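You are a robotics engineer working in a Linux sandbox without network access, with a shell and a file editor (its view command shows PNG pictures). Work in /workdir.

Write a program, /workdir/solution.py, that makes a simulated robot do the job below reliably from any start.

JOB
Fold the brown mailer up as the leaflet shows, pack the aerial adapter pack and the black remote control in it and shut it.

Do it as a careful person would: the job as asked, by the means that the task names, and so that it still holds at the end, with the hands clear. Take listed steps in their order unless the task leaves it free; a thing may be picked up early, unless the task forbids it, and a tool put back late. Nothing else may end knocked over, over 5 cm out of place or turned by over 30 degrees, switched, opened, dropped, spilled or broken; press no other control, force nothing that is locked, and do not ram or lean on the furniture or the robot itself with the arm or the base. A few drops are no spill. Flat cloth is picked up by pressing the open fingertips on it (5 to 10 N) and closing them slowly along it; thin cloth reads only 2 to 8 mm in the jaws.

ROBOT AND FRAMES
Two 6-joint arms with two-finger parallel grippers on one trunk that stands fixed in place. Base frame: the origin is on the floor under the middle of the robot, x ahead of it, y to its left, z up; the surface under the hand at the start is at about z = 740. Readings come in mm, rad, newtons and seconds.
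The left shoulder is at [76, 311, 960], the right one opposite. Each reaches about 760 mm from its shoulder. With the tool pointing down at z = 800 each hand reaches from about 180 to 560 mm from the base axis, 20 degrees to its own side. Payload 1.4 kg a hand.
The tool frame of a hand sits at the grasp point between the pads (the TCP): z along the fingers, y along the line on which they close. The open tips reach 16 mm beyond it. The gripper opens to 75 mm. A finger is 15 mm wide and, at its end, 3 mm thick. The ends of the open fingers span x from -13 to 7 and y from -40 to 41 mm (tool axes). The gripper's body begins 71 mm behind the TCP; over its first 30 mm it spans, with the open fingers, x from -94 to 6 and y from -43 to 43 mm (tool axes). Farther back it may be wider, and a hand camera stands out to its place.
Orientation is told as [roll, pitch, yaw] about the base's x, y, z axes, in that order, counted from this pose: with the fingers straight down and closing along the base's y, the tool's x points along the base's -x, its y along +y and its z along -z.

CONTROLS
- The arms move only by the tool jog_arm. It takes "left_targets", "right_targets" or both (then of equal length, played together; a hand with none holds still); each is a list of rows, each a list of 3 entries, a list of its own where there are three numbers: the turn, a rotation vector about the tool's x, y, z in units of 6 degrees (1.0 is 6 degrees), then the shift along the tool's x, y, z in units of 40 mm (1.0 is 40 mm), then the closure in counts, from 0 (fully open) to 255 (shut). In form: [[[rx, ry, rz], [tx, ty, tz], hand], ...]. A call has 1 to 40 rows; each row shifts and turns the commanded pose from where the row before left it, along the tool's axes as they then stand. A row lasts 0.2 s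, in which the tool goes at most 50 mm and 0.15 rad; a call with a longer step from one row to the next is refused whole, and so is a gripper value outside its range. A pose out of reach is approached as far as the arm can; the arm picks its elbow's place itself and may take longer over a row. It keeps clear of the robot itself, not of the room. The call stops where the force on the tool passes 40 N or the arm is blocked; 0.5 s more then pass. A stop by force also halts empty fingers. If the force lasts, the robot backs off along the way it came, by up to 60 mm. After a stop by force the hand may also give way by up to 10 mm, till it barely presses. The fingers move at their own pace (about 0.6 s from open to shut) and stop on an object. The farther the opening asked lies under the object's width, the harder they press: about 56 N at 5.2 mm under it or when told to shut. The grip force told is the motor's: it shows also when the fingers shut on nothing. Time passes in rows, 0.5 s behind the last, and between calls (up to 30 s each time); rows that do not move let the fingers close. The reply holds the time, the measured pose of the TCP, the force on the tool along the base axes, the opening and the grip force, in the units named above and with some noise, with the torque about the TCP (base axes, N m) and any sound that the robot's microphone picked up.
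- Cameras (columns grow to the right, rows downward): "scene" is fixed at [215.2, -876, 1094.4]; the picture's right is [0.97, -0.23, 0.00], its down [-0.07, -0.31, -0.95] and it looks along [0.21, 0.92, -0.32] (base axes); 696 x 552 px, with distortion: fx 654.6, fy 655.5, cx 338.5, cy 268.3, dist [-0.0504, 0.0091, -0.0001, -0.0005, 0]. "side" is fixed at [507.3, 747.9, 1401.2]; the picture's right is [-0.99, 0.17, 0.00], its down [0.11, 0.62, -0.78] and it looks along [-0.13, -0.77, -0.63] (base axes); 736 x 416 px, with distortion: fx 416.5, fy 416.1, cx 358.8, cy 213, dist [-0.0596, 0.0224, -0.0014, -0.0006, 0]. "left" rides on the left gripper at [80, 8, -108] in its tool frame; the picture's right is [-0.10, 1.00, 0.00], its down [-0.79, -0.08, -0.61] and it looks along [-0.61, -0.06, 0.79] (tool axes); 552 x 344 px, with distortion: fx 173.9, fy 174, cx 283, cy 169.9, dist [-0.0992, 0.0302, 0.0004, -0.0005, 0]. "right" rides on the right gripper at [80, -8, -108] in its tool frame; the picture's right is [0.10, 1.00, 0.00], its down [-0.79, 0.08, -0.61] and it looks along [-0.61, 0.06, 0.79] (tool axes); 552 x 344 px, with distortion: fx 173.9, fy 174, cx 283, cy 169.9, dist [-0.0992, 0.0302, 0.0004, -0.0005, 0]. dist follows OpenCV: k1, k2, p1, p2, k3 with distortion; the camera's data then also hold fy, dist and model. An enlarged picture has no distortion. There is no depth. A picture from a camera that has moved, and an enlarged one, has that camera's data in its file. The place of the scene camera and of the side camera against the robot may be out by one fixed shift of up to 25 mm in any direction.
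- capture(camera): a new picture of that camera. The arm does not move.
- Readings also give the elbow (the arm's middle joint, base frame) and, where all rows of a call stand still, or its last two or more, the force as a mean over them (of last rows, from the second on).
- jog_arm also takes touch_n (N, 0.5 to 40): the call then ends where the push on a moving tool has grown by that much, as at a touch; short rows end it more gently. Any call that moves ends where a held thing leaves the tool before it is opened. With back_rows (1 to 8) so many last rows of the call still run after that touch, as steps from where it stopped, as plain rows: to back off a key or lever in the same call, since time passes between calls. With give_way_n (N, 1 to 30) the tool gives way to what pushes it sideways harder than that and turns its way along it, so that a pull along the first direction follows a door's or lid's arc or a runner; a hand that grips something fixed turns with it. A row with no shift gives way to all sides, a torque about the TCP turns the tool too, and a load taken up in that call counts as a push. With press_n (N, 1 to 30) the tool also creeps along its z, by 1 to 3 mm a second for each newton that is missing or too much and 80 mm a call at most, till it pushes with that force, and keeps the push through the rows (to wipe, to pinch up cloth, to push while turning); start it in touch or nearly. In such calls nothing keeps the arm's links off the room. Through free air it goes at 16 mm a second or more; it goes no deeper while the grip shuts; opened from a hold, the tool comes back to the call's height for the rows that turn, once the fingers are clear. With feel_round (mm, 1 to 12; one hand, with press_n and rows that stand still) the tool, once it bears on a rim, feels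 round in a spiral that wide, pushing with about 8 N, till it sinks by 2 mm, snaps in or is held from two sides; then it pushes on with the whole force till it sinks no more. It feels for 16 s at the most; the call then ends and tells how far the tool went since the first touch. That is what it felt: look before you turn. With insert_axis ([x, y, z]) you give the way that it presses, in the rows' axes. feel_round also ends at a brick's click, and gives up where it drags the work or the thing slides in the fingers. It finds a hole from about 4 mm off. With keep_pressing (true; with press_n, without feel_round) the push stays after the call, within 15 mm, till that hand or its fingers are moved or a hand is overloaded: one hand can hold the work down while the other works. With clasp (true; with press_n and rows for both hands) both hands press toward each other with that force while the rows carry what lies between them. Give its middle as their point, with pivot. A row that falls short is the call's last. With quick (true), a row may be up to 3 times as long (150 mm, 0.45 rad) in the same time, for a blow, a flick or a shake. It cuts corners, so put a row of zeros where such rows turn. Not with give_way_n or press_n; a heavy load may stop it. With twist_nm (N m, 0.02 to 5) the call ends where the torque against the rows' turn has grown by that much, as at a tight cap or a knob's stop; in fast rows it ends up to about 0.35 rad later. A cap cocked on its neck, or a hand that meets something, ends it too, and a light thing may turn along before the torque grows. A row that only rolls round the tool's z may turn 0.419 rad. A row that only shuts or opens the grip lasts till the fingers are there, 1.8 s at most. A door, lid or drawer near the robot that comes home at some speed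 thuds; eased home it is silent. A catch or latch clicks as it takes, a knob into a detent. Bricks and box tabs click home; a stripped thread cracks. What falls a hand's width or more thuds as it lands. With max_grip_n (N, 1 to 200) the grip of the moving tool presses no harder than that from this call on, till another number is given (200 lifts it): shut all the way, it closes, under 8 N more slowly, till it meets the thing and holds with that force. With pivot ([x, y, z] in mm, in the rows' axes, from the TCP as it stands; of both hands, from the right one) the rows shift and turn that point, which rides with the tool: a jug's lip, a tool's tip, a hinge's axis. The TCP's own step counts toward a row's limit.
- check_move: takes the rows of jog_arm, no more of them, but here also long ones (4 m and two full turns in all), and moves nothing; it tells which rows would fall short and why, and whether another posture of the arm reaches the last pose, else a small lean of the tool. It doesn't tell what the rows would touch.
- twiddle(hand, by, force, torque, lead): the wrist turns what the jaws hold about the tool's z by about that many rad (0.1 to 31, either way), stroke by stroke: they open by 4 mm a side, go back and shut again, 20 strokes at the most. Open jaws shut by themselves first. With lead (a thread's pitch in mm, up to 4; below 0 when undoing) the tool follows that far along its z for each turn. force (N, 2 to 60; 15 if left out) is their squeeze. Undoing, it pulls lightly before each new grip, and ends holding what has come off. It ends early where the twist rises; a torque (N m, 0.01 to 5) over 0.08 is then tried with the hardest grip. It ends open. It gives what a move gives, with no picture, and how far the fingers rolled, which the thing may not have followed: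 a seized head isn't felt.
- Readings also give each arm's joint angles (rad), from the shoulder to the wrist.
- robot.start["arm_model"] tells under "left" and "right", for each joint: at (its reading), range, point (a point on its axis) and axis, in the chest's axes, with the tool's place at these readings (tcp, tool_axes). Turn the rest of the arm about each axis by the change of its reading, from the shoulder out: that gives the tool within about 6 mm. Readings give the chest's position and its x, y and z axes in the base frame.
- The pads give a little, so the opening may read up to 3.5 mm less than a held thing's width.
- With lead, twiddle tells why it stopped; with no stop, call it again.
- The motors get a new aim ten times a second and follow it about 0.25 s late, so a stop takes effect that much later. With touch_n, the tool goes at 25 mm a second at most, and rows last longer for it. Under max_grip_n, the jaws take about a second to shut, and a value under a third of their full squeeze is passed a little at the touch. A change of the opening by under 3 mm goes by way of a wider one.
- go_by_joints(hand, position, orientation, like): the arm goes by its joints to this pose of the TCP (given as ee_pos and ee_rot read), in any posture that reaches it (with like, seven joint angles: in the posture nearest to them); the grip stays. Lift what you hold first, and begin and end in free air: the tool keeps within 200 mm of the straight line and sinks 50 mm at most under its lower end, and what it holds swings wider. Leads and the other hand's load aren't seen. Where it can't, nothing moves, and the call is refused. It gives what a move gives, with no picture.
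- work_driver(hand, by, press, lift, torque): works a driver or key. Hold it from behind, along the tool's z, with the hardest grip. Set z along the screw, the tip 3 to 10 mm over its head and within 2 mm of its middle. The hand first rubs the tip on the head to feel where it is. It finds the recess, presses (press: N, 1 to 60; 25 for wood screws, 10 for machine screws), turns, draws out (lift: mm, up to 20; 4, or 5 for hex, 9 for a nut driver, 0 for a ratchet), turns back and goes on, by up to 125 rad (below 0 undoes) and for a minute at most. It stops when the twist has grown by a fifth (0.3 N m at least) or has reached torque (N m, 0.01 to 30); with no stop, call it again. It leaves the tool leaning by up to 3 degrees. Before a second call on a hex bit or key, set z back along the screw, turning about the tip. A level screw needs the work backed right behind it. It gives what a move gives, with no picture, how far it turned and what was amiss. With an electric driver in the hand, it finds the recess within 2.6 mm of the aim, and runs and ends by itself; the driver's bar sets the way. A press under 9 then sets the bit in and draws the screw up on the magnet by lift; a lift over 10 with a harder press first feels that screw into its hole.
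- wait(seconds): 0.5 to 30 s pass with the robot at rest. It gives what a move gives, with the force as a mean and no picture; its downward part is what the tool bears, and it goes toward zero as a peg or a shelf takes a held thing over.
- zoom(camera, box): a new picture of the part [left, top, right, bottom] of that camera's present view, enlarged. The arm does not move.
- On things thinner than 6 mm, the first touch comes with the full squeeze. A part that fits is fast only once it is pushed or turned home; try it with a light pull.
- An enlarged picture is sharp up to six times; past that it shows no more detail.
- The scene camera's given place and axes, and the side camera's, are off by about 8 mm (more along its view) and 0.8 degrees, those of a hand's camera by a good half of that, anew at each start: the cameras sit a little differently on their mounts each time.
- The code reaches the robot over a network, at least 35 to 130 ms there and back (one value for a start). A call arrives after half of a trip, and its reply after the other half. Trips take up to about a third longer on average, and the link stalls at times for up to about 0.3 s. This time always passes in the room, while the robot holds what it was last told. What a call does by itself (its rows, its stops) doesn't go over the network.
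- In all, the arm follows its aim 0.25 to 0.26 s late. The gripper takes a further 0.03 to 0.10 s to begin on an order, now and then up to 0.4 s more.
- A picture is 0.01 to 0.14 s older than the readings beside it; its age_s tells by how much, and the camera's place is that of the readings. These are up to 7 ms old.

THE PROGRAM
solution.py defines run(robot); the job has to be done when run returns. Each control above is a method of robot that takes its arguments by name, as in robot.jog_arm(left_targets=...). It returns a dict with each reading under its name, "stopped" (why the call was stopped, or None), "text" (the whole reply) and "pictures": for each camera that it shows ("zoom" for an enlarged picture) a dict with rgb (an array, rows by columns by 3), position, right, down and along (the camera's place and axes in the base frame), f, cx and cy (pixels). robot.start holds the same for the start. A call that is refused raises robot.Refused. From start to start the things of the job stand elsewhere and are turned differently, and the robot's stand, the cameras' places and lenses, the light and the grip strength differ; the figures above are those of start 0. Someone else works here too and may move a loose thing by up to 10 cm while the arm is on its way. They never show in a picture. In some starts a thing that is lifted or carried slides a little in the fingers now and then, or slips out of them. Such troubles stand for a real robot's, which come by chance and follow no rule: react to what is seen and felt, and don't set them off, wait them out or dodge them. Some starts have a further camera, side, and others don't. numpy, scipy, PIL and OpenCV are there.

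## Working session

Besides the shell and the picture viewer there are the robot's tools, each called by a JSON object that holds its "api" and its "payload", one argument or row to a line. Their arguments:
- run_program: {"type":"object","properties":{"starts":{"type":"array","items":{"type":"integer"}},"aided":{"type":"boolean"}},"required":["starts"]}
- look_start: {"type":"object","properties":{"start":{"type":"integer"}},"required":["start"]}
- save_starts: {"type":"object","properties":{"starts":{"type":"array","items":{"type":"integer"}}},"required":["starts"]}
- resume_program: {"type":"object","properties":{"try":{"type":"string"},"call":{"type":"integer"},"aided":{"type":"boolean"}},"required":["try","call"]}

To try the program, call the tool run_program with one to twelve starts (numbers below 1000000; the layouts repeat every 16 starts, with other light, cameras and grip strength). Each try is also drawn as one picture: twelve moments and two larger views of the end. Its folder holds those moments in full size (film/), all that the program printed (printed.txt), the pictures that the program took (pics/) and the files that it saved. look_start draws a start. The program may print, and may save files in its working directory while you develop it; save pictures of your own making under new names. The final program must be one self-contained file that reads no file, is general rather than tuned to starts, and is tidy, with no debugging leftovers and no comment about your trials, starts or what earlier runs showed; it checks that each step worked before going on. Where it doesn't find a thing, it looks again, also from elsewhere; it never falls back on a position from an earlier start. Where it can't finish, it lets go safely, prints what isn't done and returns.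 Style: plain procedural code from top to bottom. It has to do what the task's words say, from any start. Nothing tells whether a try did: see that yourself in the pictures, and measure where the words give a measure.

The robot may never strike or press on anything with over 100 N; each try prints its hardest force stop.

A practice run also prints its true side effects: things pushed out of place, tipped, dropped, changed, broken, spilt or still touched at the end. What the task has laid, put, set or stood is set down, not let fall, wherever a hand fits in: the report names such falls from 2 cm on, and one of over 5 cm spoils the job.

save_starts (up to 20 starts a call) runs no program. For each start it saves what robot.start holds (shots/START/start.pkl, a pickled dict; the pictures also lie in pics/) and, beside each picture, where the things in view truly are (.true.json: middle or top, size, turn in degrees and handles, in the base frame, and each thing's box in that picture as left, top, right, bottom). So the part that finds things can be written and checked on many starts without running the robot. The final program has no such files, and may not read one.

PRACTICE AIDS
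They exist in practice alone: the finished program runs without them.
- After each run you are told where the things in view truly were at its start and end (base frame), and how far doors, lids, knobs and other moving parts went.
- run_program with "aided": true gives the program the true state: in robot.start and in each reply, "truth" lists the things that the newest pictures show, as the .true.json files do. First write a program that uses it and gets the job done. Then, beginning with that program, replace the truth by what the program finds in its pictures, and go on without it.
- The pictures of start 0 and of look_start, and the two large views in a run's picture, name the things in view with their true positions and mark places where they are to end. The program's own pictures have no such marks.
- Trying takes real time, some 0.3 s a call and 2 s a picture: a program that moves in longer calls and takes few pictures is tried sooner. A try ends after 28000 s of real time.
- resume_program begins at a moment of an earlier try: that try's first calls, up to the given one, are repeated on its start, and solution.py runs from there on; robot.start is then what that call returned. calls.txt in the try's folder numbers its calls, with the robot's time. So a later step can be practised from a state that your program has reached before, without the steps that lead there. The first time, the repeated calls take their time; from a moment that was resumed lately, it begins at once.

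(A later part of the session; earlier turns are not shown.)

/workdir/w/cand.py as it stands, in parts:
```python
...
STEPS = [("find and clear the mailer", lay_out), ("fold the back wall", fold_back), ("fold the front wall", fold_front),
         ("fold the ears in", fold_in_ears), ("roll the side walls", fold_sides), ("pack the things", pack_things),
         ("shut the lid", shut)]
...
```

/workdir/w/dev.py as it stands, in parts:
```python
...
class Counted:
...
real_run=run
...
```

```bash
cd /workdir && cat src/b_motion.py src/h_job.py; ls runs | grep 088
```

```text
# ---------------------------------------------------------------- moving
# Poses are true ones unless they are called aims: an aim is what the arm has to be told, and would read.


class Trouble(Exception):
    """A step did not work and the job cannot go on."""


S = {}


def begin(robot):
    S.clear()
    S.update(robot=robot, last=robot.start, aim={}, grip={}, chain={}, error={}, usual={}, q={},
             loaded=None, clicks=0, angles={}, sightings=[], places=[], things={})
    for hand in HANDS:
        S["chain"][hand] = arm_chain(robot.start, hand)
        S["aim"][hand] = read_pose(robot.start, hand)
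        S["q"][hand] = read_joints(robot.start, hand)
        S["grip"][hand] = 0
        S["error"][hand] = np.zeros(15)
        S["usual"][hand] = inverse(S["chain"][hand], own_side(hand, 350, 150, 800), S["q"][hand])[0]


def true_pose(hand, q, e):
    """The tool's pose at the joint readings q. The errors e: joints, camera mount, the arm's stand."""
    return frame(p=e[12:15]) @ forward(S["chain"][hand], q + e[:6])[0]


def where(hand):
    q = read_joints(S["last"], hand)
    return true_pose(hand, q, S["error"][hand]) @ inv(forward(S["chain"][hand], q)[0]) @ read_pose(S["last"], hand)


def fingertip(hand):
    return apply(where(hand), (0, 0, 16))


def aimed(hand):
    q = inverse(S["chain"][hand], S["aim"][hand], S["q"][hand], limited=False)[0]
    return true_pose(hand, q, S["error"][hand])


def joints_for(hand, T, q):
    """The joint readings near q at which the tool stands at T, and by how much (mm) they miss it."""
    e = S["error"][hand]
    q, miss = inverse(S["chain"][hand], frame(p=-e[12:15]) @ T, q + e[:6], limited=False)
    return q - e[:6], miss


def within_range(hand, q):
    low, high = S["chain"][hand]["range"].T
    return np.clip(q, low + 0.02, high - 0.02)


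def room_from_body(T):
    """How much nearer to the robot the tool could be before its camera or its palm met the base."""
    camera, palm = apply(T, (88, 0, -120)), apply(T, [(x, y, -80) for x in (-94, 6) for y in (-43, 43)])
    return min(camera[0] - 183 + 2 * max(0, camera[2] - 875), (palm[:, 0] - 165 + 2 * np.maximum(0, palm[:, 2] - 900)).min())


def aims_for(hand, poses):
    q, out = S["q"][hand], []
    for T in poses:
        q, miss = joints_for(hand, T, q)
        if miss + 40 * np.abs(q - within_range(hand, q)).max() > 3:
            raise Trouble(f"the {hand} hand does not reach {np.round(T[:3, 3])}")
        aim = forward(S["chain"][hand], within_range(hand, q))[0]
        out.append(frame(p=(max(0, -room_from_body(aim)), 0, 0)) @ aim)
    return out


STIFFNESS = vec(70, 70, 56, 9.2, 9.5, 9.2) * 1000


def pressing(hand, T, force, point=(0, 0, 16), most=0.15):
    """The pose to ask of the soft arm so that it stands at T and exerts this force (N) with a point of the tool.
    No large joint is asked to give way by more than `most` (rad): the arm would count as blocked."""
    q = joints_for(hand, T, S["q"][hand])[0]
    P, points, axes = forward(S["chain"][hand], q)
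    give = np.cross(axes, apply(P, point) - points) @ np.asarray(force, float) / STIFFNESS
    return true_pose(hand, q + give * most / max(most, np.abs(give[:3]).max()), S["error"][hand])


def counts(opening):
    return int(np.clip(round(255 * (1 - opening / 75.0)), 0, 255))


def row_between(A, B, grip):
    D = inv(A) @ B
    return [(rotvec(D[:3, :3]) / np.radians(6)).tolist(), (D[:3, 3] / 40).tolist(), int(grip)]


def pieces(A, B, mm, rad):
    d, a = gap(A, B)
    return max(1, int(np.ceil(max(d / mm, a / rad))))


def keep(reply):
    S["last"] = reply
    S["clicks"] += str(reply.get("heard")).count("click")
    S["q"] = {hand: read_joints(reply, hand) for hand in HANDS}
    return reply


def stay(hand):
    """A stop leaves the arm's aim unknown, so this sets it to where the arm stands."""
    position, orientation, joints = (list(S["last"][hand + k]) for k in ("_ee_pos", "_ee_rot", "_joint angles"))
    S["aim"][hand] = read_pose(S["last"], hand)
    with suppress(S["robot"].Refused):
        keep(S["robot"].go_by_joints(hand=hand, position=position, orientation=orientation, like=joints))


def send(aims, grips=None, **options):
    """Plays equally long lists of aims (one a row) on one hand or both. Returns why it ended early, or None.
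    A stop slackens both arms, so a hand that only holds takes up its aim again. Card that gives way between the
    jaws stops a call too: then both hands go on."""
    n, done, grips = len(next(iter(aims.values()))), 0, grips or {}
    while done < n:
        before, rows = dict(S["aim"]), {hand + "_targets": [] for hand in aims}
        for i in range(done, min(n, done + 40)):
            for hand, poses in aims.items():
                S["grip"][hand] = grips[hand][min(i, len(grips[hand]) - 1)] if hand in grips else S["grip"][hand]
                rows[hand + "_targets"].append(row_between(S["aim"][hand], poses[i], S["grip"][hand]))
                S["aim"][hand] = poses[i]
        reply = keep(S["robot"].jog_arm(**rows, **options))
        why = reply["stopped"]
        for hand in HANDS:
            short = [v for k, v in reply.items() if k.startswith(hand + " hand out of reach")]
            if reply["stopped"] or short:
                stay(hand)
                why = why or short[0]
        if not why:
            done += 40
            continue
        say("   stop:", why[:110], "clicks", S["clicks"])
        slack = not S["loaded"] and re.search(r"row (\d+).*held thing left", why)
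        wanted = {hand: before[hand] for hand in HANDS if hand not in aims}
        if slack:
            done += int(slack[1])
            wanted.update({hand: aims[hand][min(done, n) - 1] for hand in aims})
            S["grip"].update({hand: grips[hand][min(done, len(grips[hand])) - 1] for hand in grips})
        m = max([pieces(S["aim"][hand], T, 15, 0.1) for hand, T in wanted.items()], default=0)
        again = m > (not slack) and send({hand: [blend(S["aim"][hand], T, (j + 1) / m) for j in range(m)] for hand, T in wanted.items()})
        if again or not slack:
            return again or why
    return None


def move(paths, mm=40.0, rad=0.13, opening=None, rest=0, **options):
    """Takes hands through lists of poses on straight lines, at `mm` a row, in step with each other.
    An opening is one number, or one for each pose."""
    at = {hand: aimed(hand) for hand in paths}
    poses, grips = {hand: [] for hand in paths}, {hand: [] for hand in opening or {}}
    for i in range(max(len(p) for p in paths.values())):
        to = {hand: p[min(i, len(p) - 1)] for hand, p in paths.items()}
        n = max(pieces(at[hand], to[hand], mm, rad) for hand in paths)
        for hand in paths:
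            poses[hand] += [blend(at[hand], to[hand], (j + 1) / n) for j in range(n)]
        for hand in grips:
            span = [opening[hand]] * 2 if np.isscalar(opening[hand]) else (opening[hand][max(i - 1, 0)], opening[hand][i])
            grips[hand] += [counts(x) for x in np.linspace(*span, n + 1)[:-1]]
        at = to
    return send({hand: aims_for(hand, poses[hand] + rest * poses[hand][-1:]) for hand in paths}, grips, **options)


def jaws(hand, opening, rows=2, **options):
    """Opens or shuts a hand that stands still. Returns the opening that it reads then."""
    send({hand: rows * [S["aim"][hand]]}, {hand: [counts(opening)]}, **options)
    return S["last"][hand + "_width"]


def tool(p, yaw=0.0, lean=0.0, toward=0.0):
    """A tool pose: fin toward `yaw`, the fingers leaning by `lean` so that they point toward `toward`."""
    t = np.radians(toward)
    return frame(rot(np.radians(lean) * vec(np.sin(t), -np.cos(t), 0)) @ rot_z(yaw) @ DOWN, p)


def own_side(hand, x, out, z, yaw=0.0, lean=0.0, toward=90.0):
    """A pose on the hand's own side; its angles count from straight ahead toward the other hand."""
    s = SIDE[hand]
    return tool((x, s * out, z), -s * yaw, lean, -s * toward)


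def raised(T, mm):
    return frame(p=(0, 0, mm)) @ T


def must(why):
    if why:
        raise Trouble(f"a move was cut short: {why}")


def reaches(hand, T):
    """Whether the hand gets to T with room to spare, in its joints and from the robot's body."""
    chain, q = S["chain"][hand], S["usual"][hand]
    usual = forward(chain, q)[0]
    for t in (0.3, 0.6, 1.0):
        q, miss = joints_for(hand, blend(usual, T, t), q)
    room = np.abs(q - chain["range"].mean(1)) < np.ptp(chain["range"], axis=1) / 2 - 0.15
    return miss < 1 and room.all() and room_from_body(T) > 10 and forward(chain, q)[1][4, 0] > 195

# ---------------------------------------------------------------- the job


def lay_out():
    pics = survey(); note("surveyed")
    S["foot"] = max(600, leaflet_foot(pics)); dump("survey", "", pics); say("foot", S["foot"])
    S["things"] = {name: find_thing(name, pics) for name in THINGS}
    for name in THINGS:
        if in_the_way(name):
            park(name)


def fold_back():
    s = S["flip"] = 1 if S["box"][1, 1] > 0 else -1
    folder, holder = HANDS[::s]
    S["angles"].update({"back": 90, "lid": 0, "back ear+": -35, "back ear-": -35})
    found = {"back": 0}
    for _ in range(4):
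        if found["back"] < 8:
            drag_blank(flat_at(min(400, S["foot"] - 242), -83 * s, 90 * s - 90), S["foot"] - 20); stage("placed")
        if found["back"] < 35:
            lift_lid(folder, holder)
        fold_back_wall(folder, holder, found["back"])
        found = relocate({"back": range(0, 105, 10), "lid": range(0, 91, 30)})[0]
        if found["back"] > 85 and found["lid"] < 3:
            return
    if found["back"] < 78 or found["lid"] > 12:
        raise Trouble("the back wall does not stay upright")


def fold_front():
    holder, folder = HANDS[::S["flip"]]
    S["angles"].update({"front": 88, "front ear+": -25, "front ear-": -25})
    angle = 0
    for _ in range(3):
        fold_front_wall(folder, holder, angle)
        angle = relocate({"front": (0, 20, 40, 88)})[0]["front"]; stage("front")
        if angle > 50:
            turn_lid_away(folder)
            relocate()
            return
    raise Trouble("the front wall does not stay upright")


def fold_in_ears():
    for holder, tag in zip(HANDS, "+-"):
        ears = ("front ear" + tag, "back ear" + tag)
        S["angles"].update({ear: 92 for ear in ears})
        for _ in range(3):
            put_back()
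            hold_front(holder, OTHER[holder])
            fold_ears(OTHER[holder])
            let_go(holder)
            found = relocate({ear: (-30, 92) for ear in ears})[0]
            if min(found[ear] for ear in ears) > 30:
                break
        else:
            raise Trouble("the ears do not stay folded in")


def fold_sides():
    for folder, tag in zip(HANDS, "-+"):
        holder, standing = OTHER[folder], False
        S["angles"].update({part + tag: 90 for part in ("outer", "top", "inner")})
        for _ in range(3):
            put_back()
            hold_front(holder, folder)
            if standing:
                must(move({folder: [behind_side(92)]}, mm=20))
            else:
                S["clicks"] = 0
            if standing or stand_side(folder, holder):
                roll_side(folder, holder)
            else:
                must(move({folder: [at_side(170, 70, 60), at_side(230, 120, 40)]}, mm=20)); note("blocked")
            let_go(holder)
            found = relocate({"outer" + tag: range(0, 91, 15), "top" + tag: (0, 45, 90), "inner" + tag: (0, 45, 90)})[0]; stage("side" + tag)
            standing = found["outer" + tag] > 80
            if standing and S["clicks"] >= 2:
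                break
        if not standing:
            raise Trouble("a side wall does not lock")


def pack_things():
    for name in THINGS:
        put_back()
        pack(name)


def shut():
    left, right = HANDS
    put_back()
    hold_lid(left)
    fold_wing(right)
    leave_wing(left)
    fold_wing(left)
    leave_wing(right); stage("wings")
    tuck_in(right, left)
    press_lid(right)
    S["angles"].update({"lid": 90, "tuck": 90, "wing+": 100, "wing-": 100})
    if relocate({"lid": range(0, 91, 10), "tuck": (45, 90)})[0]["lid"] < 80:
        raise Trouble("the lid does not stay shut")


def withdraw():
    """Sets down what a hand holds, opens both and lifts them clear."""
    for hand in HANDS:
        stay(hand)
    for hand in HANDS:
        with suppress(Trouble, S["robot"].Refused):
            if S["loaded"] == hand:
                move({hand: [raised(where(hand), TABLE + 6 - fingertip(hand)[2])]}, mm=8, touch_n=6)
                S["loaded"] = None
            jaws(hand, S["last"][hand + "_width"] + 20, 3, max_grip_n=200)
            move({hand: [where(hand) @ frame(p=(0, 0, -90))]}, mm=20)
            move({hand: [own_side(hand, 330, 330, 970)]}, mm=30)


STEPS = [("find and clear the mailer", lay_out), ("fold the back wall", fold_back), ("fold the front wall", fold_front),
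         ("fold the ears in", fold_in_ears), ("roll the side walls", fold_sides), ("pack the things", pack_things),
         ("shut the lid", shut)]


def run(robot):
    begin(robot)
    for i, (_, step) in enumerate(STEPS):
        try:
            step(); stage(step.__name__)
        except (Trouble, robot.Refused) as trouble:
            failed(trouble)
            withdraw()
            print(f"Stopped, as {trouble}. Not done: {', '.join(name for name, _ in STEPS[i:])}.")
            return
    print("The mailer is folded, packed and shut.")
088_start101
088_start102
088_start104
088_start106
088_start110
088_start111
088_start96
088_start97
088_start98
088_start99
```

```bash
cd /workdir && ls runs/088_start96 runs/088_start96/film; tail -22 runs/088_start96/calls.txt | cut -c1-330; echo; tail -18 runs/088_start104/calls.txt | cut -c1-330
```

```text
runs/088_start96:
calls.txt
film
film.png
pics
printed.txt
solution.py

runs/088_start96/film:
00_0s.png
01_15s.png
02_23s.png
03_40s.png
04_47s.png
05_60s.png
06_67s.png
07_86s.png
08_93s.png
09_104s.png
10_111s.png
11_124s.png
47 82.1 s jog_arm
48 82.2 s capture
49 82.3 s capture
50 85.5 s jog_arm
51 88.3 s jog_arm
52 92.5 s jog_arm
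53 95.2 s jog_arm
54 98.2 s jog_arm
55 100.2 s jog_arm
56 104.1 s jog_arm
57 107.4 s jog_arm
58 108.2 s go_by_joints
59 109.0 s go_by_joints
60 111.0 s jog_arm
61 111.8 s go_by_joints
62 112.6 s go_by_joints
63 114.0 s jog_arm
64 115.6 s jog_arm
65 117.8 s jog_arm
66 119.1 s jog_arm
67 120.7 s jog_arm
68 123.7 s jog_arm

48 74.3 s capture
49 77.5 s jog_arm
50 80.4 s jog_arm
51 84.7 s jog_arm
52 87.5 s jog_arm
53 90.5 s jog_arm
54 92.5 s jog_arm
55 96.3 s jog_arm
56 99.8 s jog_arm
57 100.5 s go_by_joints
58 101.3 s go_by_joints
59 103.3 s jog_arm
60 104.0 s go_by_joints
61 104.9 s go_by_joints
62 106.2 s jog_arm
63 107.6 s jog_arm
64 109.2 s jog_arm
65 111.4 s jog_arm
```

```bash
cd /workdir && cat src/d_steps.py src/f_pack.py src/g_shut.py; cat w/dev.py w/build.sh w/f1.py w/g.sh
```

```text
# ---------------------------------------------------------------- finding and placing the blank

SURVEY = [(300, 330, 970, 0), (400, 170, 970, 0), (410, 135, 940, 90)]
GAUGING = [(330, 150, 820, 90), (380, 130, 810, 0, 60), (400, 110, 800, 0, 25, 0), (380, 110, 800, 90, 45)]


def both_look(*pose, opening=75):
    must(move({hand: [own_side(hand, *pose)] for hand in HANDS}, opening={hand: opening for hand in HANDS}, rest=1))
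    return [look(hand) for hand in HANDS]


def find_blank(pics):
    B, match = spot_blank(pics)
    S["places"].append(vec(*B[:2, 3], yaw_of(B)))
    if match < 0.35 or not sight_blank(pics):
        raise Trouble("the flat mailer was not found")


def follow_blank():
    """Finds the flat blank again, near its last place or else anywhere."""
    pics = both_look(350, 140, 900)
    B = search_mailer(pics, S["box"], {}, {})[0]
    S["places"].append(vec(*B[:2, 3], yaw_of(B)))
    if not sight_blank(pics):
        find_blank(pics + both_look(*SURVEY[0]))


def survey():
    """Finds the blank and gauges the arms on its outline. That counts only if it has lain still meanwhile."""
    for _ in range(3):
        S.update(sightings=[], places=[], error={hand: np.zeros(15) for hand in HANDS})
        pics = [pic for pose in SURVEY for pic in both_look(*pose)]
        find_blank(pics)
        for pose in GAUGING:
            sight_blank(both_look(*pose))
        follow_blank()
        mm, rad = gap(S["box"], flat_at(*S["places"][0])); say("survey", len(S["sightings"]), round(mm, 1), round(rad, 3), np.sqrt(np.mean(S["dbg"] ** 2)).round(2))
        if mm < 7 and rad < 0.04:
            break
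    for pic in pics:
        pic["pose"] = camera_at(pic, S["error"][pic["hand"]])
    return pics


def leaflet_foot(pics):
    """How far ahead the leaflet's stand begins."""
    votes = []
    for pic in pics:
        light, warmth = (from_above(pic, pic[k], 0) for k in ("light", "warmth"))
        bare = (np.abs(warmth) < 0.08) & (np.abs(MAP[..., 0] - 470) < 130) & (np.abs(MAP[..., 1]) < 400)
        if bare.sum() > 200:
            votes.append(np.maximum(light / np.median(light[bare]) - 1.18, warmth - 0.25).clip(-0.1, 0.1))
    blank = on_blank((MAP - S["box"][:2, 3]) @ S["box"][:2, :2]).astype(np.uint8)
    printed = (mean_vote(votes) > 0) & (MAP[..., 0] > 560) & (np.abs(MAP[..., 1]) < 200) & (cv2.dilate(blank, np.ones((7, 7))) == 0)
    parts = cv2.connectedComponentsWithStats(printed.astype(np.uint8))[2][1:]
    return min([MAP[top, 0, 0] for _, top, width, _, _ in parts if width * MAP_STEP > 80], default=620.0)


def drag_path(A, B, far):
    """Places for the blank from A to B on which it stays short of x = far."""
    far = max(far, apply(A, BLANK_EDGE)[:, 0].max())
    path = []
    for t in np.linspace(0, 1, 25):
        T = blend(A @ frame(p=(0, 45, 0)), B @ frame(p=(0, 45, 0)), t) @ frame(p=(0, -45, 0))
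        T[0, 3] -= max(0, apply(T, BLANK_EDGE)[:, 0].max() - far)
        path.append(T)
    return path


def drag_grips(path, far):
    """Two points of the blank, as far apart as can be, that the hands can follow along the path."""
    grid = np.stack(np.meshgrid(np.arange(-210, 211, 15.0), np.arange(-105, 271, 15.0)), -1).reshape(-1, 2)
    ring = 16 * np.array([(np.cos(a), np.sin(a)) for a in np.arange(8) * np.pi / 4])
    grid = grid[on_blank(grid[:, None] + ring).all(1)]
    grid = np.c_[grid, np.zeros(len(grid))]
    tracks = np.array([apply(T, grid) for T in path])
    good = {}
    for hand in HANDS:
        reach = np.hypot(tracks[..., 0] - 76, tracks[..., 1] - 311 * SIDE[hand])
        good[hand] = np.flatnonzero(((tracks[..., 0] > 285) & (reach > 230) & (reach < 450) & (tracks[..., 0] < far - 70)).all(0))
    if not len(good["left"]) or not len(good["right"]):
        return None
    y = tracks[..., 1]
    apart = (y[:, good["left"], None] - y[:, None, good["right"]]).min(0)
    i, j = np.unravel_index(apart.argmax(), apart.shape)
    return {"left": grid[good["left"][i]], "right": grid[good["right"][j]]} if apart[i, j] > 125 else None


def drag_pass(path, grips):
    def tips(T, hand):
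        x, y, z = apply(T, grips[hand])
        return own_side(hand, x, SIDE[hand] * y, z + CARD, 0, 20) @ frame(p=(0, 0, -16))

    def poses(hand):
        track = np.array([apply(T, grips[hand]) for T in path])
        way = np.gradient(track, axis=0) * len(track)
        pull = 0.55 * way / np.maximum(12, np.linalg.norm(way, axis=1))[:, None] - (0, 0, 1)
        first, last = tips(path[0], hand), tips(path[-1], hand)
        return ([raised(first, 10), first, pressing(hand, first, (0, 0, -13))]
                + [pressing(hand, tips(T, hand), 13 * f) for T, f in zip(path, pull)][::2]
                + [pressing(hand, last, 13 * pull[-1]), last, raised(last, 30)])
    must(move({hand: [raised(tips(path[0], hand), 50)] for hand in HANDS}, opening={hand: 0 for hand in HANDS}))
    if move({hand: poses(hand) for hand in HANDS}, mm=14):
        must(move({hand: [raised(where(hand), 40)] for hand in HANDS}, mm=20))


def drag_blank(goal, far):
    """Slides the flat blank to its working place under the fingertips of both hands."""
    for _ in range(7):
        follow_blank(); note("blank", goal)
        d, a = gap(S["box"], goal)
        if d < 16 and a < 0.1:
            return
        path, grips = drag_path(S["box"], goal, far), None
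        while len(path) > 2 and not (grips := drag_grips(path, far)):
            path = path[:-2]
        if not grips:
            break
        drag_pass(path, grips)
        S["box"] = path[-1]; note(f"dragged {len(path)}")
    raise Trouble("the flat mailer could not be slid into place")


def relocate(doubts=None):
    """Looks at the mailer from both sides and fits its place anew. Of the angles listed for a crease in `doubts`,
    it finds the right one. Returns the angles of the creases, and the pictures."""
    pics = both_look(385, 215, 925, opening=0)
    B, angles = search_mailer(pics, S["box"], S["angles"], doubts or {})
    B, angles, share = fit_mailer(pics, B, angles, list(angles)); seen(pics, B, angles, share, doubts)
    if share < 0.45:
        pics += both_look(*SURVEY[0], opening=0)
        B, angles = search_mailer(pics, S["box"], S["angles"], doubts or {})
        B, angles, share = fit_mailer(pics, B, angles, list(angles)); seen(pics, B, angles, share, doubts)
    if share < 0.35:
        raise Trouble("the mailer was not found again")
    S["box"] = B
    return angles, pics

# ---------------------------------------------------------------- the things to pack

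PARKED = (400, 425)
SLOT = {"aerial adapter pack": 28, "black remote control": -33}
PACKING_PITCH = 33


def thing_grip(T, pitch):
    """The tool's pose across a thing that lies at T, with the fin along T's first axis and raised by `pitch`."""
    R = DOWN @ rot((0, -np.radians(pitch), 0))
    return T @ frame(R, vec(-4, 0, 6) - R @ vec(0, 0, 16))


def hand_for(T):
    return HANDS[int(T[1, 3] < 0)]


def grip_for(T):
    """A pose in which the nearer hand can take a thing at T, and its pitch."""
    for skew in (0, 10, -10, 20, -20):
        for pitch in (PACKING_PITCH, 15, 0, -20, 48):
            for yaw in sorted(wrap(yaw_of(T) + skew + vec(0, 180)), key=abs):
                grip = thing_grip(flat_at(*T[:2, 3], yaw), pitch)
                if reaches(hand_for(T), grip) and reaches(hand_for(T), raised(grip, 60)):
                    return grip, pitch
    raise Trouble("a thing to be packed lies out of reach")


def find_thing(name, pics=()):
    pics = list(pics)
    for pose in (None, (300, 330, 970), (420, 300, 960), (380, 330, 960, -70), (380, 260, 960, 50)):
        pics += both_look(*pose) if pose else []
        if pics and (T := spot_thing(pics, name)) is not None:
            return T
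    raise Trouble(f"the {name} was not found")


def rest_pose(hand):
    return own_side(hand, 350, 300, 890)


def take(name):
    """Grips a thing, after a look from close by. Returns the hand, its pose and its pitch."""
    for _ in range(6):
        T = S["things"][name]
        hand, (grip, pitch) = hand_for(T), grip_for(T)
        must(move({hand: [rest_pose(hand), raised(grip, 60)]}, opening={hand: 75}, rest=1))
        pic = look(hand); seen_thing(name, [pic], T)
        seen = spot_thing([pic], name, T)
        S["things"][name] = find_thing(name) if seen is None else seen
        if seen is None or hand_for(seen) != hand or gap(seen, T)[0] > 25:
            continue
        over, (grip, pitch) = grip, grip_for(seen)
        if gap(over, grip)[1] > 0.5:
            continue
        must(move({hand: [raised(grip, 35), grip]}, mm=15))
        width = jaws(hand, 0, 7, max_grip_n=30); note("taken")
        if abs(width - THINGS[name][1] + 1) < 4:
            S["loaded"] = hand
            return hand, grip, pitch
        jaws(hand, 75, 3, max_grip_n=200)
        must(move({hand: [raised(grip, 80)]}, mm=25))
    raise Trouble(f"the {name} could not be gripped")


def bear(hand, name, path, **options):
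    """Moves a hand that holds a thing. Tells whether it still does."""
    why = move({hand: path}, **options)
    if "held thing left" not in (why or ""):
        must(why)
    return not why and S["last"][hand + "_width"] > THINGS[name][1] - 7


def release(hand, name, spare):
    S["loaded"] = None
    jaws(hand, THINGS[name][1] + spare, 3, max_grip_n=200)


def set_aside(name, hand, grip, pitch):
    """Sets the held thing down beside the working space. Tells whether it got there."""
    goal = flat_at(PARKED[0], PARKED[1] * SIDE[hand], 0)
    if any(gap(goal, T)[0] < 90 for other, T in S["things"].items() if other != name):
        goal[1, 3] += 110 * SIDE[hand]
    put = thing_grip(goal, pitch)
    kept = bear(hand, name, [raised(grip, 16), raised(put, 16)], mm=25, rad=0.1) and bear(hand, name, [put], mm=8, rest=1)
    release(hand, name, 25); note("parked")
    S["things"][name] = goal if kept else flat_at(*fingertip(hand)[:2], yaw_of(where(hand)))
    must(move({hand: [raised(where(hand), 50), rest_pose(hand)]}, mm=30))
    return kept


def park(name):
    for _ in range(4):
        if set_aside(name, *take(name)):
            return
    raise Trouble(f"the {name} could not be set aside")


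def corners(name):
    length, width, _ = THINGS[name]
    return apply(S["things"][name], [(s * length / 2, t * width / 2, 0) for s in (1, -1) for t in (1, -1)])


def in_the_way(name):
    return np.abs(corners(name)[:, 1]).min() < 385 or grip_for(S["things"][name])[1] != PACKING_PITCH


def lay_in(name, hand, grip):
    """Lays the held thing on the mailer's floor, a little toward the back so that the tuck flap has room."""
    put = thing_grip(S["box"] @ frame(rot_z(90), (SLOT[name], 0, CARD)), PACKING_PITCH)
    front = frame(p=S["box"][:3, :3] @ (0, -42, 92)) @ put
    aside = frame(p=(0, 150 * SIDE[hand], 0)) @ front
    way = [raised(grip, 16), frame(p=(0, 80 * SIDE[hand], -72)) @ aside, aside, front, raised(put, 84)]
    kept = bear(hand, name, way, mm=30); note("carried"); seen_thing(name, [look(hand)], put, "held")
    kept = kept and bear(hand, name, [raised(put, 30), put, frame(p=S["box"][:3, :3] @ (0, 5, 0)) @ put], mm=12); note("set")
    release(hand, name, 8)
    here = put if kept else where(hand)
    must(move({hand: [raised(here, 30), raised(here, 50) @ frame(p=(0, 0, -50)), aside]}, mm=25)); note("released")


def packed(name):
    """Looks for the thing in the mailer, or else anywhere. Tells whether it lies on the mailer's floor."""
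    pics = relocate()[1]
    T = spot_thing(pics, name, S["box"], CARD); seen_thing(name, pics, S["box"], "packed", T)
    S["things"][name] = find_thing(name, pics) if T is None else T
    return (np.abs(apply(inv(S["box"]), corners(name))[:, :2]) < (90, 64)).all()


def pack(name):
    for _ in range(4):
        hand, grip, pitch = take(name)
        if pitch != PACKING_PITCH:
            set_aside(name, hand, grip, pitch)
            continue
        lay_in(name, hand, grip)
        if packed(name):
            return
    raise Trouble(f"the {name} could not be packed")

# ---------------------------------------------------------------- shutting

LID_HINGE = (56.5, 64.4)
LID_LENGTH = 109.6


def on_tuck(u, lid, tuck, r, off):
    """The point r from the tuck flap's crease and `off` outside it."""
    a, b = np.radians((lid, lid + tuck))
    crease = LID_HINGE + LID_LENGTH * vec(-np.sin(a), np.cos(a))
    return vec(u, *(crease + r * vec(-np.sin(b), np.cos(b)) + off * vec(np.cos(b), np.sin(b))))


def pitched(T, point, angle):
    """The pose T turned toward the front wall, about a line along u through a point of the mailer's frame."""
    return S["box"] @ turn_about(vec(*point), vec(1, 0, 0), np.radians(angle)) @ inv(S["box"]) @ T


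def wing_grip(u=50, v=0, w=137, lid=0):
    """The hand's pose at the lid's side edge, with the middle of its fingertips v behind the lid's plane."""
    return pitched(tip((u, LID_HINGE[0] + v, w), 0, 55, 180), (0, *LID_HINGE), lid)


def hold_lid(hand):
    """Pinches the lid over its flat wing."""
    S["flip"] = -SIDE[hand]
    pinch(hand, [wing_grip(215, -10, 160), wing_grip(160, -8, 125), wing_grip(57, -6, 125)], 60)
    must(move({hand: [wing_grip(57, 0, 125)]}, mm=10)); note("lid held")


def fold_wing(hand):
    """Turns the wing in by a pinch, then squeezes it flat against the lid and keeps hold of both."""
    def turned(a, back=0):
        u, v = rot_z(-a)[:2, 0] * 26
        return tip((82 + u, LID_HINGE[0] + v, 122), 180 - a, 48, 180 - a) @ frame(p=(0, 0, -back))
    S["flip"] = -SIDE[hand]
    must(move({hand: [tip((200, 20, 170), 120, 45, 180), turned(0, 70), turned(0)]}, opening={hand: 55}, mm=25))
    if jaws(hand, 0, 4) < 1:
        raise Trouble("a wing of the lid could not be gripped")
    must(move({hand: [turned(a) for a in range(0, 126, 25)]}, rest=2)); note("wing turned")
    must(move({hand: [turned(a) for a in (100, 75)]}))
    jaws(hand, 40)
    around = [turned(75, 70), tip((190, 0, 170), 90, 45, 170), tip((190, 40, 150), 20, 50, 180), wing_grip(150, 5)]
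    must(move({hand: around}, opening={hand: [40, 40, 70, 70]}, mm=30)); note("wing free")
    must(move({hand: [wing_grip(82, 3), wing_grip(45, 3)]}, mm=12)); note("swept")
    if jaws(hand, 0, 6) < 4:
        raise Trouble("a wing of the lid did not fold in")
    must(move({hand: [wing_grip()]}, mm=12)); note("wing squeezed")


def leave_wing(hand):
    """Opens away from the lid, so that the wing springs free, and draws out sideways."""
    S["flip"] = -SIDE[hand]
    path = [wing_grip(), wing_grip(58, -27), wing_grip(150, -27), wing_grip(190, -15, 150)]
    must(move({hand: path}, mm=14, opening={hand: [0, 70, 70, 70]})); note("left wing")


def tuck_in(folder, holder):
    """One hand leads the lid down; the other creases the tuck flap and keeps it in till it is behind the front wall."""
    def led(lid, u=50, v=-2, w=135):
        S["flip"] = -1
        T = wing_grip(u, v, w, lid)
        S["flip"] = 1
        return T

    def given(lid):
        """How far the holder, and the mailer with it, stands off its place."""
        _, dv, dw = S["box"][:3, :3].T @ (fingertip(holder) - apply(led(lid), (0, 0, 16)))
        return frame(p=S["box"][:3, :3] @ (0, dv + dw * min(np.tan(np.radians(lid)), 1), 0))

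    def at(lid, tuck, r, off=2):
        p = on_tuck(5, lid, tuck, r, off)
        return pitched(tip(p, 180, 25, 180), p, np.clip(lid + tuck - 135, 0, 28))

    def push(was, lid, tuck, aim, r, newtons):
        T = given(was) @ at(lid, aim, r)
        force = S["box"][:3, :3] @ rot((np.radians(lid + min(tuck + 6, 108)), 0, 0)) @ (0, -newtons, 0)
        braced = pressing(holder, led(lid), -0.6 * force, apply(inv(led(lid)) @ T, (0, 0, 16)))
        must(move({folder: [pressing(folder, T, force)], holder: [pressing(holder, braced, (0, 0, -4))]}, mm=8, rad=0.08))
        _, v, w = apply(inv(given(lid) @ S["box"]), fingertip(folder)) - on_tuck(0, lid, 0, 0, 0)
        tuck = np.degrees(np.arctan2(-v, w)) % 360 - lid; note(f"lid {lid} tuck {tuck:.0f} r {np.hypot(v, w):.0f} {newtons:.1f}")
        return tuck
    S["box"] = flat_at(450, 25, -90)
    must(move({holder: [pressing(holder, led(a), (0, 0, -4)) for a in np.linspace(8, 46, 5)]}, mm=8, rad=0.08)); note("leaned")
    over = [tip((200, -20, 170), yaw, 45, 180) for yaw in (0, 90, 180)] + [tip((120, -45, 200), 180, 30, 180)]
    must(move({folder: over + [given(46) @ at(46, 0, 38, 25)]}, opening={folder: 0})); note("above tuck")
    tuck, newtons = 0, 5
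    for _ in range(16):
        aim = min(tuck + 12, 120)
        tuck = push(46, 46, tuck, aim, 38, newtons)
        if tuck > 112:
            break
        newtons = min(newtons + np.clip((aim - tuck) / 8, -0.7, 1), 8)
    for was, lid, r in ((46, 53, 38), (53, 60, 36), (60, 66, 32), (66, 70, 28)):
        push(was, lid, 108, 120, r, newtons + 0.5)
    off = [given(70) @ T for T in (at(66, 105, 26), at(66, 85, 24, 6), at(62, 60, 30, 18))]
    must(move({folder: off, holder: [pressing(holder, led(71), (0, 0, -6))]}, mm=10)); note("off tuck")
    top = given(70) @ tip(on_tuck(10, 70, 180, 24, -2), 180, 25, 180)
    must(move({folder: [raised(top, 25), top, pushing(folder, top, (0, 0, -7))]}, mm=12)); note("on top")
    jaws(holder, S["last"][holder + "_width"] + 5); note("opened")
    must(move({holder: [led(69, 100, 3, 145), led(66, 170, 20, 170)]}, mm=10)); note("out")


def press_lid(hand):
    """Presses the lid down till it lies level with the walls."""
    u, v, _ = apply(inv(S["box"]), fingertip(hand))
    for newtons in (3, 4.5, 6, 8, 10):
        must(move({hand: [pushing(hand, tip((u, v - 4, 66), 180, 25, 180), (0, 0, -newtons))]}, mm=6)); note(f"pressed {newtons}")
        if fingertip(hand)[2] < TABLE + 66:
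            break
    must(move({hand: [raised(where(hand), 90)]}, mm=12)); note("shut")

# ---- dev helpers
import pickle, time, os
np.set_printoptions(precision=1, suppress=True, linewidth=200)
SHORT={'front wall':'front','back wall':'back','lid':'lid','tuck flap':'tuck'}
for a_,b_ in (('right','+'),('left','-')):
    SHORT.update({a_+' front ear':'front ear'+b_,a_+' back ear':'back ear'+b_,a_+' outer wall':'outer'+b_,a_+' wall top':'top'+b_,a_+' inner wall':'inner'+b_,a_+' lid wing':'wing'+b_})
def t_angles(r=None):
    r=r or S['last']
    return {SHORT[t['name'][13:]]:t['now'] for t in r.get('truth',[]) if 'now' in t}
def t_box(r=None):
    r=r or S['last']
    for t in r.get('truth',[]):
        if t['name']=='brown mailer': return frame(rot_z(t['yaw']),[t['centre'][0],t['centre'][1],740]),t
    return None,None
def snap(cam="scene",r=190,c=(0,20,40)):
    p=S['robot'].start['pictures'].get(cam) or pickle.load(open('/workdir/shots/%d/start.pkl'%(int(os.getcwd().split('start')[-1])%16 if 'start' in os.getcwd() else 15),'rb'))['pictures'][cam]
    x=project(p,apply(inv(camera_pose(p))@S['box'],[c]))[0]
    d=np.linalg.norm(apply(S['box'],c)-p['position']);k=r*p['f']/d
    H,W=p['rgb'].shape[:2]
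    b=[int(max(0,x[0]-k)),int(max(0,x[1]-k*H/W)),int(min(W,x[0]+k)),int(min(H,x[1]+k*H/W))]
    return S['robot'].zoom(camera=cam,box=b)['pictures']['zoom']
class Counted:
    def __init__(s,robot,n=0): s.r=robot;s.n=n;s.start=robot.start;s.Refused=robot.Refused
    def __getattr__(s,k):
        def f(**a):
            s.n+=1
            return getattr(s.r,k)(**a)
        return f
def mark(name):
    pickle.dump(({k:v for k,v in S.items() if k!='robot'},S['robot'].n,S['robot'].start),open(f'mark_{name}.pkl','wb'))
    say(f'MARK {name} call {S["robot"].n}')
def restore(robot,run,name,resync=False):
    import glob
    d,n,start=pickle.load(open(glob.glob(f'/workdir/runs/{run}*/mark_{name}.pkl')[0],'rb'))
    S.clear();S.update(d);S.setdefault('clicks',0);S['robot']=Counted(robot,n);S['robot'].start=start
    S['last']=robot.start if 'left_ee_pos' in robot.start else S['robot'].wait(seconds=0.5)
    if resync:
        for h in HANDS: S['aim'][h]=read_pose(S['last'],h);S['q'][h]=read_joints(S['last'],h)
    return S['robot']
LOG=[]
PREV={}
def note(t,want=None):
    r=S['last'];B=S['box'];o=f"{t} t={r['time_s']:.0f}"
    if r['stopped']:o+=' STOP '+str(r['stopped'])[:90]
    for k,v in r.items():
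        if 'out of reach' in k or 'sound' in k or 'hear' in k: o+=f' [{k[:25]}: {v}]'
    for h in HANDS:
        w=inv(B)@where(h)
        if h in PREV and gap(PREV[h],where(h))[0]<2.5 and abs(PREV[h+'w']-r[h+'_width'])<1: continue
        PREV[h]=where(h);PREV[h+'w']=r[h+'_width']
        o+=f" {h[0].upper()}{np.round(apply(w,(0,0,16))).astype(int)}F{np.round(np.array(r[h+'_wrist_force'])@B[:3,:3]).astype(int)}w{r[h+'_width']:.0f}g{r[h+'_finger_force']:.0f}".replace('  ',' ').replace('[ ','[')
    b,t=t_box()
    if t:
        D=inv(B)@frame(p=S.get('delta',(0,0,0)))@b
        o+=f" off{D[0,3]:.0f},{D[1,3]:.0f},{yaw_of(D):.0f},z{t['centre'][2]-741:.0f},t{t.get('tilt')} "+' '.join(f"{k.replace(' ear','E')}={v:.0f}" for k,v in sorted(t_angles().items()) if abs(v-PREV.get(k,0))>1.5);PREV.update({k:v for k,v in t_angles().items() if abs(v-PREV.get(k,0))>1.5})
    if want is not None: D=inv(want)@B;o+=f" vs wanted {D[0,3]:.0f},{D[1,3]:.0f},{yaw_of(D):.0f}"
    say(o)
def say(*a):
    with open('log.txt','a') as f: print(*a,file=f)
real_run=run
def failed(e):
    import traceback
    say('EXC',repr(e)[:200],[f'{f.name}:{f.line[:50]}' for f in traceback.extract_tb(e.__traceback__)[-3:] if f.name!='must'])
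    try: note('fail');snap()
    except Exception: pass
def run(robot):
    try: main(robot)
    except Exception as e: failed(e)
    mark('end')
def close_up(hand,P,k=40):
    """zoom of the hand's camera on the base-frame point P"""
    if 'cam' not in S: S['cam']={}
    if hand not in S['cam']: S['cam'][hand]={a:b for a,b in look(hand).items() if a in('f','fy','cx','cy','dist','mount')}
    p=dict(S['cam'][hand],hand=hand,q=read_joints(S['last'],hand));x=project(p,apply(inv(camera_at(p,S['error'][hand])),[P]))[0]
    return S['robot'].zoom(camera=hand,box=[int(max(0,x[0]-k)),int(max(0,x[1]-k*.62)),int(min(552,x[0]+k)),int(min(344,x[1]+k*.62))])
def brief(t,names,hand=None):
    r=S['last'];B=S['box'];a=t_angles();o=t+' '+' '.join(f"{n}={a.get(n,np.nan):.0f}" for n in names)
    if r['stopped']:o+=' STOP '+str(r['stopped'])[:60]
    for k,v in r.items():
        if 'out of reach' in k or 'sound' in k or 'hear' in k: o+=f' [{k[:25]}: {v}]'
    for h in ([hand] if hand else HANDS):
        o+=f" {h[0].upper()}{np.round(apply(inv(B)@where(h),(0,0,16))).astype(int)}F{np.round(np.array(r[h+'_wrist_force'])@B[:3,:3]).astype(int)}w{r[h+'_width']:.0f}"
    b,t=t_box()
    if t: D=inv(B)@b;o+=f" off{D[0,3]:.0f},{D[1,3]:.0f},{yaw_of(D):.0f},t{t.get('tilt')}"
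    say(o)
def t_thing(name):
    for cam in ('side','scene'):
        for t in S['robot'].capture(camera=cam).get('truth',[]):
            if name in t['name']: return vec(*t['centre'][:2]),(t['yaw']+90*(t['size'][1]>t['size'][0])+90)%180-90,t
def absolute():
    for h in HANDS:
        A=S['aim'][h];q=np.array(S['last'][h+'_joint angles'])
        try: S['last']=S['robot'].go_by_joints(hand=h,position=A[:3,3].tolist(),orientation=Rotation.from_matrix(A[:3,:3]@DOWN).as_euler('xyz').tolist(),like=q.tolist())
        except Exception as e: say('absolute',h,str(e)[:200])
TRUTH={}
def light_pic(p): return {k:v for k,v in p.items() if k not in('warmth','brown','light','votes','dbg')}
def look(hand):
    r=S["robot"].capture(camera=hand)
    for t in r.get('truth',[]): TRUTH[t['name']]=t
    return prepare(r["pictures"][hand], hand)
def dump(kind,label,pics,**k):
    S['nd']=S.get('nd',0)+1
    pickle.dump(dict(label=label,pics=[light_pic(p) for p in pics],truth=list(TRUTH.values()),box=S['box'],angles=dict(S['angles']),flip=S.get('flip'),S={a:S[a] for a in('chain','error','usual')},**k),open(f'd_{kind}_{S["nd"]:02d}_{label.replace(" ","_")}.pkl','wb'))
    TRUTH.clear()
USE_TRUTH=False
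def seen(pics,B,angles,share,doubts):
    import inspect
    label=inspect.stack()[2].function
    r={'truth':list(TRUTH.values())};W=t_box(r)[0];a=t_angles(r);dump('box',label,pics,delta=S.get('delta'),doubts=doubts)
    o=' '.join(f"{k.replace(' ear','E')}={a.get(k,np.nan):.0f}>{v:.0f}" for k,v in angles.items() if k in (doubts or {}) or k in('back','lid'))
    if W is None: say('SEEN',label,f'at {B[0,3]:.0f},{B[1,3]:.0f},{yaw_of(B):.0f} sh{share:.2f}',o);return
    W=frame(p=S.get('delta',(0,0,0)))@W;D=inv(W)@B;P=inv(S['box'])@W
    say(f"SEEN {label} drift{P[0,3]:.0f},{P[1,3]:.0f},{yaw_of(P):.0f} at {W[0,3]:.0f},{W[1,3]:.0f},{yaw_of(W):.0f} err{D[0,3]:.0f},{D[1,3]:.0f},{yaw_of(D):.1f} sh{share:.2f}",o)
def seen_thing(name,pics,near,label='hover',T=None):
    if label=='packed':
        D=None if T is None else inv(S['box'])@T;say('PACKED',name[:6],round(S['dbg'],2),None if T is None else f'{D[0,3]:.0f},{D[1,3]:.0f},{wrap(2*yaw_of(D)-180)/2:.0f}');return
    t=TRUTH.get(name);dump('thing',label,pics,name=name,near=near)
    if t is None: say('THING',label,name[:6],'no truth');return
    W=flat_at(*t['centre'][:2],t['yaw']+90*(t['size'][1]>t['size'][0]))
    if label!='hover':
        D=inv(frame(p=S.get('delta',(0,0,0))))@S['box'];D=inv(D)@W;say(f"THING {label} {name[:6]} at {D[0,3]:.0f},{D[1,3]:.0f},{wrap(2*yaw_of(D)-180)/2:.0f} z{t['centre'][2]-740:.0f} tilt{t['tilt']}");return
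    T=spot_thing(pics,name,near);say('THING',name[:6],W[:2,3],round(S['dbg'],2),None if T is None else ((inv(W)@T)[:2,3].round(1),round(wrap(2*yaw_of(inv(W)@T))/2)))
def stage(name):
    b,t=t_box()
    if name=='placed' and t: S['delta']=(S['box'][:3,3]-b[:3,3])
    mark(name)
#!/bin/bash
# usage: build.sh main.py   -> solution.py = src/[a-y]_*.py + main
cd /workdir; cat src/[a-y]_*.py "$@" > solution.py; python3 -m py_compile solution.py && echo built
def main(robot):
    real_run(Counted(robot))
#!/bin/bash
# g.sh run start 'from-regex' 'to-regex' [width]: compact part of a log
sed -n "/$3/,/$4/p" /workdir/runs/$1_start$2/log.txt | sed 's/backE/bE/g; s/frontE/fE/g; s/outer/o/g; s/inner/i/g; s/\[ */[/g; s/  */ /g; s/,z0,t0//; s/w0g[0-9]*//g' | cut -c1-${5:-170}
```

```bash
cd /workdir && for d in runs/086_start*; do echo -n "$d: "; grep -m1 "^held" $d/log.txt | cut -c1-200; done; for d in runs/08[2-6]_start*; do grep -H "stop:" $d/log.txt | cut -c1-170; done | grep -v "held thing" | head -20
```

```text
runs/086_start16: held t=106 L[18 -29 -3]F[0 1 23]w0g38 R[-2 306 10]F[1 0 1]w0g42 off0,-1,1,z0,t0 lid=10
runs/086_start19: held t=121 L[15 -29 -1]F[0 0 25]w0g40 R[-2 306 10]F[1 0 0]w0g37 off-0,-1,-1,z0,t0 lid=8
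runs/086_start20: held t=106 L[20 -29 -2]F[0 -1 23]w0g36 R[-1 307 12]F[0 0 0]w0g36 off0,-1,-1,z0,t0 lid=9
runs/086_start22: held t=115 L[16 -29  0]F[0 -3 26]w0g41 R[-2 307 10]F[1 0 0]w0g40 off0,0,-0,z0,t0 lid=7
runs/086_start23: held t=103 L[18 -29 -1]F[1 -1 23]w0g39 R[-2 305 12]F[-1 1 1]w0g38 off-0,-1,-1,z0,t0 lid=9 wing+=1
runs/086_start25: held t=107 L[0 306 12]F[0 0 0]w0g35 R[-16 -29 -1]F[-2 -1 24]w0g40 off0,0,-1,z0,t0 lid=9
runs/086_start27: held t=117 L[0 306 11]F[0 -1 0]w0g37 R[-21 -29 -3]F[2 0 21]w0g40 off-1,-1,-0,z0,t0 lid=8
runs/086_start28: held t=86 L[18 -29 -2]F[-2 -2 22]w0g44 R[-1 305 12]F[0 0 1]w0g46 off0,0,-0,z0,t0 lid=9
runs/086_start45: held t=105 L[17 -30  1]F[1 -1 25]w0g39 R[-1 307 13]F[1 0 1]w0g39 off0,-0,-0,z0,t0 lid=9
runs/086_start47: held t=117 L[1 307 12]F[0 0 0]w0g43 R[-16 -27 -1]F[1 -2 25]w0g43 off0,0,0,z0,t0 lid=9
runs/082_start17/log.txt:   stop: stopped in row 23 (left hand): the arm was blocked; the commanded pose is now the measured one
runs/082_start17/log.txt:   stop: row 10 (row 10: the arm would meet the other arm; short by 4.0 mm and 0.017 rad)
runs/082_start19/log.txt:   stop: stopped in row 23 (right hand): the arm was blocked; the commanded pose is now the measured one
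runs/082_start29/log.txt:   stop: row 11 (row 11: the arm would meet the other arm; short by 6.0 mm and 0.035 rad)
runs/082_start31/log.txt:   stop: row 11 (row 11: the arm would meet the other arm; short by 6.0 mm and 0.017 rad)
runs/082_start31/log.txt:   stop: row 10 (row 10: the arm would meet the other arm; short by 9.0 mm and 0.035 rad)
runs/084_start17/log.txt:   stop: row 9 (row 9: the arm would meet the robot's body; short by 8.0 mm and 0.035 rad) clicks 2
runs/084_start19/log.txt:   stop: row 9 (row 9: the arm would meet the robot's body; short by 7.0 mm and 0.017 rad) clicks 2
runs/084_start20/log.txt:   stop: row 13 (row 13: the arm would meet the other arm; short by 13.0 mm and 0.017 rad) clicks 0
runs/084_start25/log.txt:   stop: stopped in row 28 (left hand): the force on the tool passed its limit at 40 N (the readings are from after the clicks 0
runs/084_start26/log.txt:   stop: row 9 (row 9: the arm would meet the robot's body; short by 9.0 mm and 0.035 rad) clicks 2
runs/084_start29/log.txt:   stop: row 9 (row 9: the arm would meet the robot's body; short by 12.0 mm and 0.035 rad) clicks 2
runs/086_start19/log.txt:   stop: stopped in row 28 (right hand): the force on the tool passed its limit at 40 N (the readings are from after th clicks 0
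```

View /workdir/runs/088_start96/film/09_104s.png

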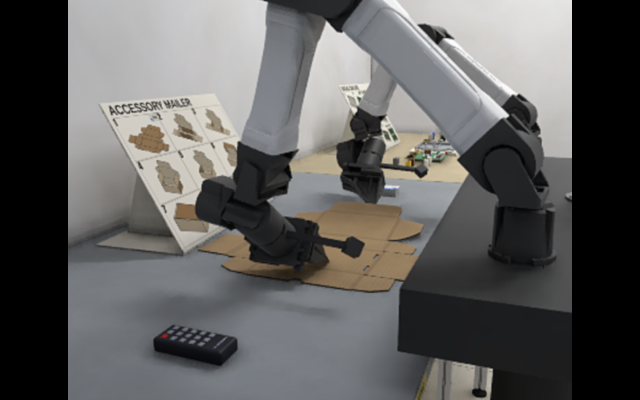

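```bash
cd /workdir && cat > w/f2.py <<'EOF'
def main(robot):
    del STEPS[2:]
    real_run(Counted(robot))
EOF
w/build.sh w/dev.py w/f2.py; cat runs/088_start96/printed.txt runs/088_start104/printed.txt | cut -c1-600
```

```text
built
Stopped, as a move was cut short: stopped in row 14 (left hand): the force on the tool passed its limit at 40 N (the readings are from after the stop); the commanded pose is now the measured one. Not done: fold the back wall, fold the front wall, fold the ears in, roll the side walls, pack the things, shut the lid.
Stopped, as a move was cut short: stopped in row 14 (right hand): the force on the tool passed its limit at 40 N (the readings are from after the stop); the commanded pose is now the measured one. Not done: fold the back wall, fold the front wall, fold the ears in, roll the side walls, pack the things, shut the lid.
```

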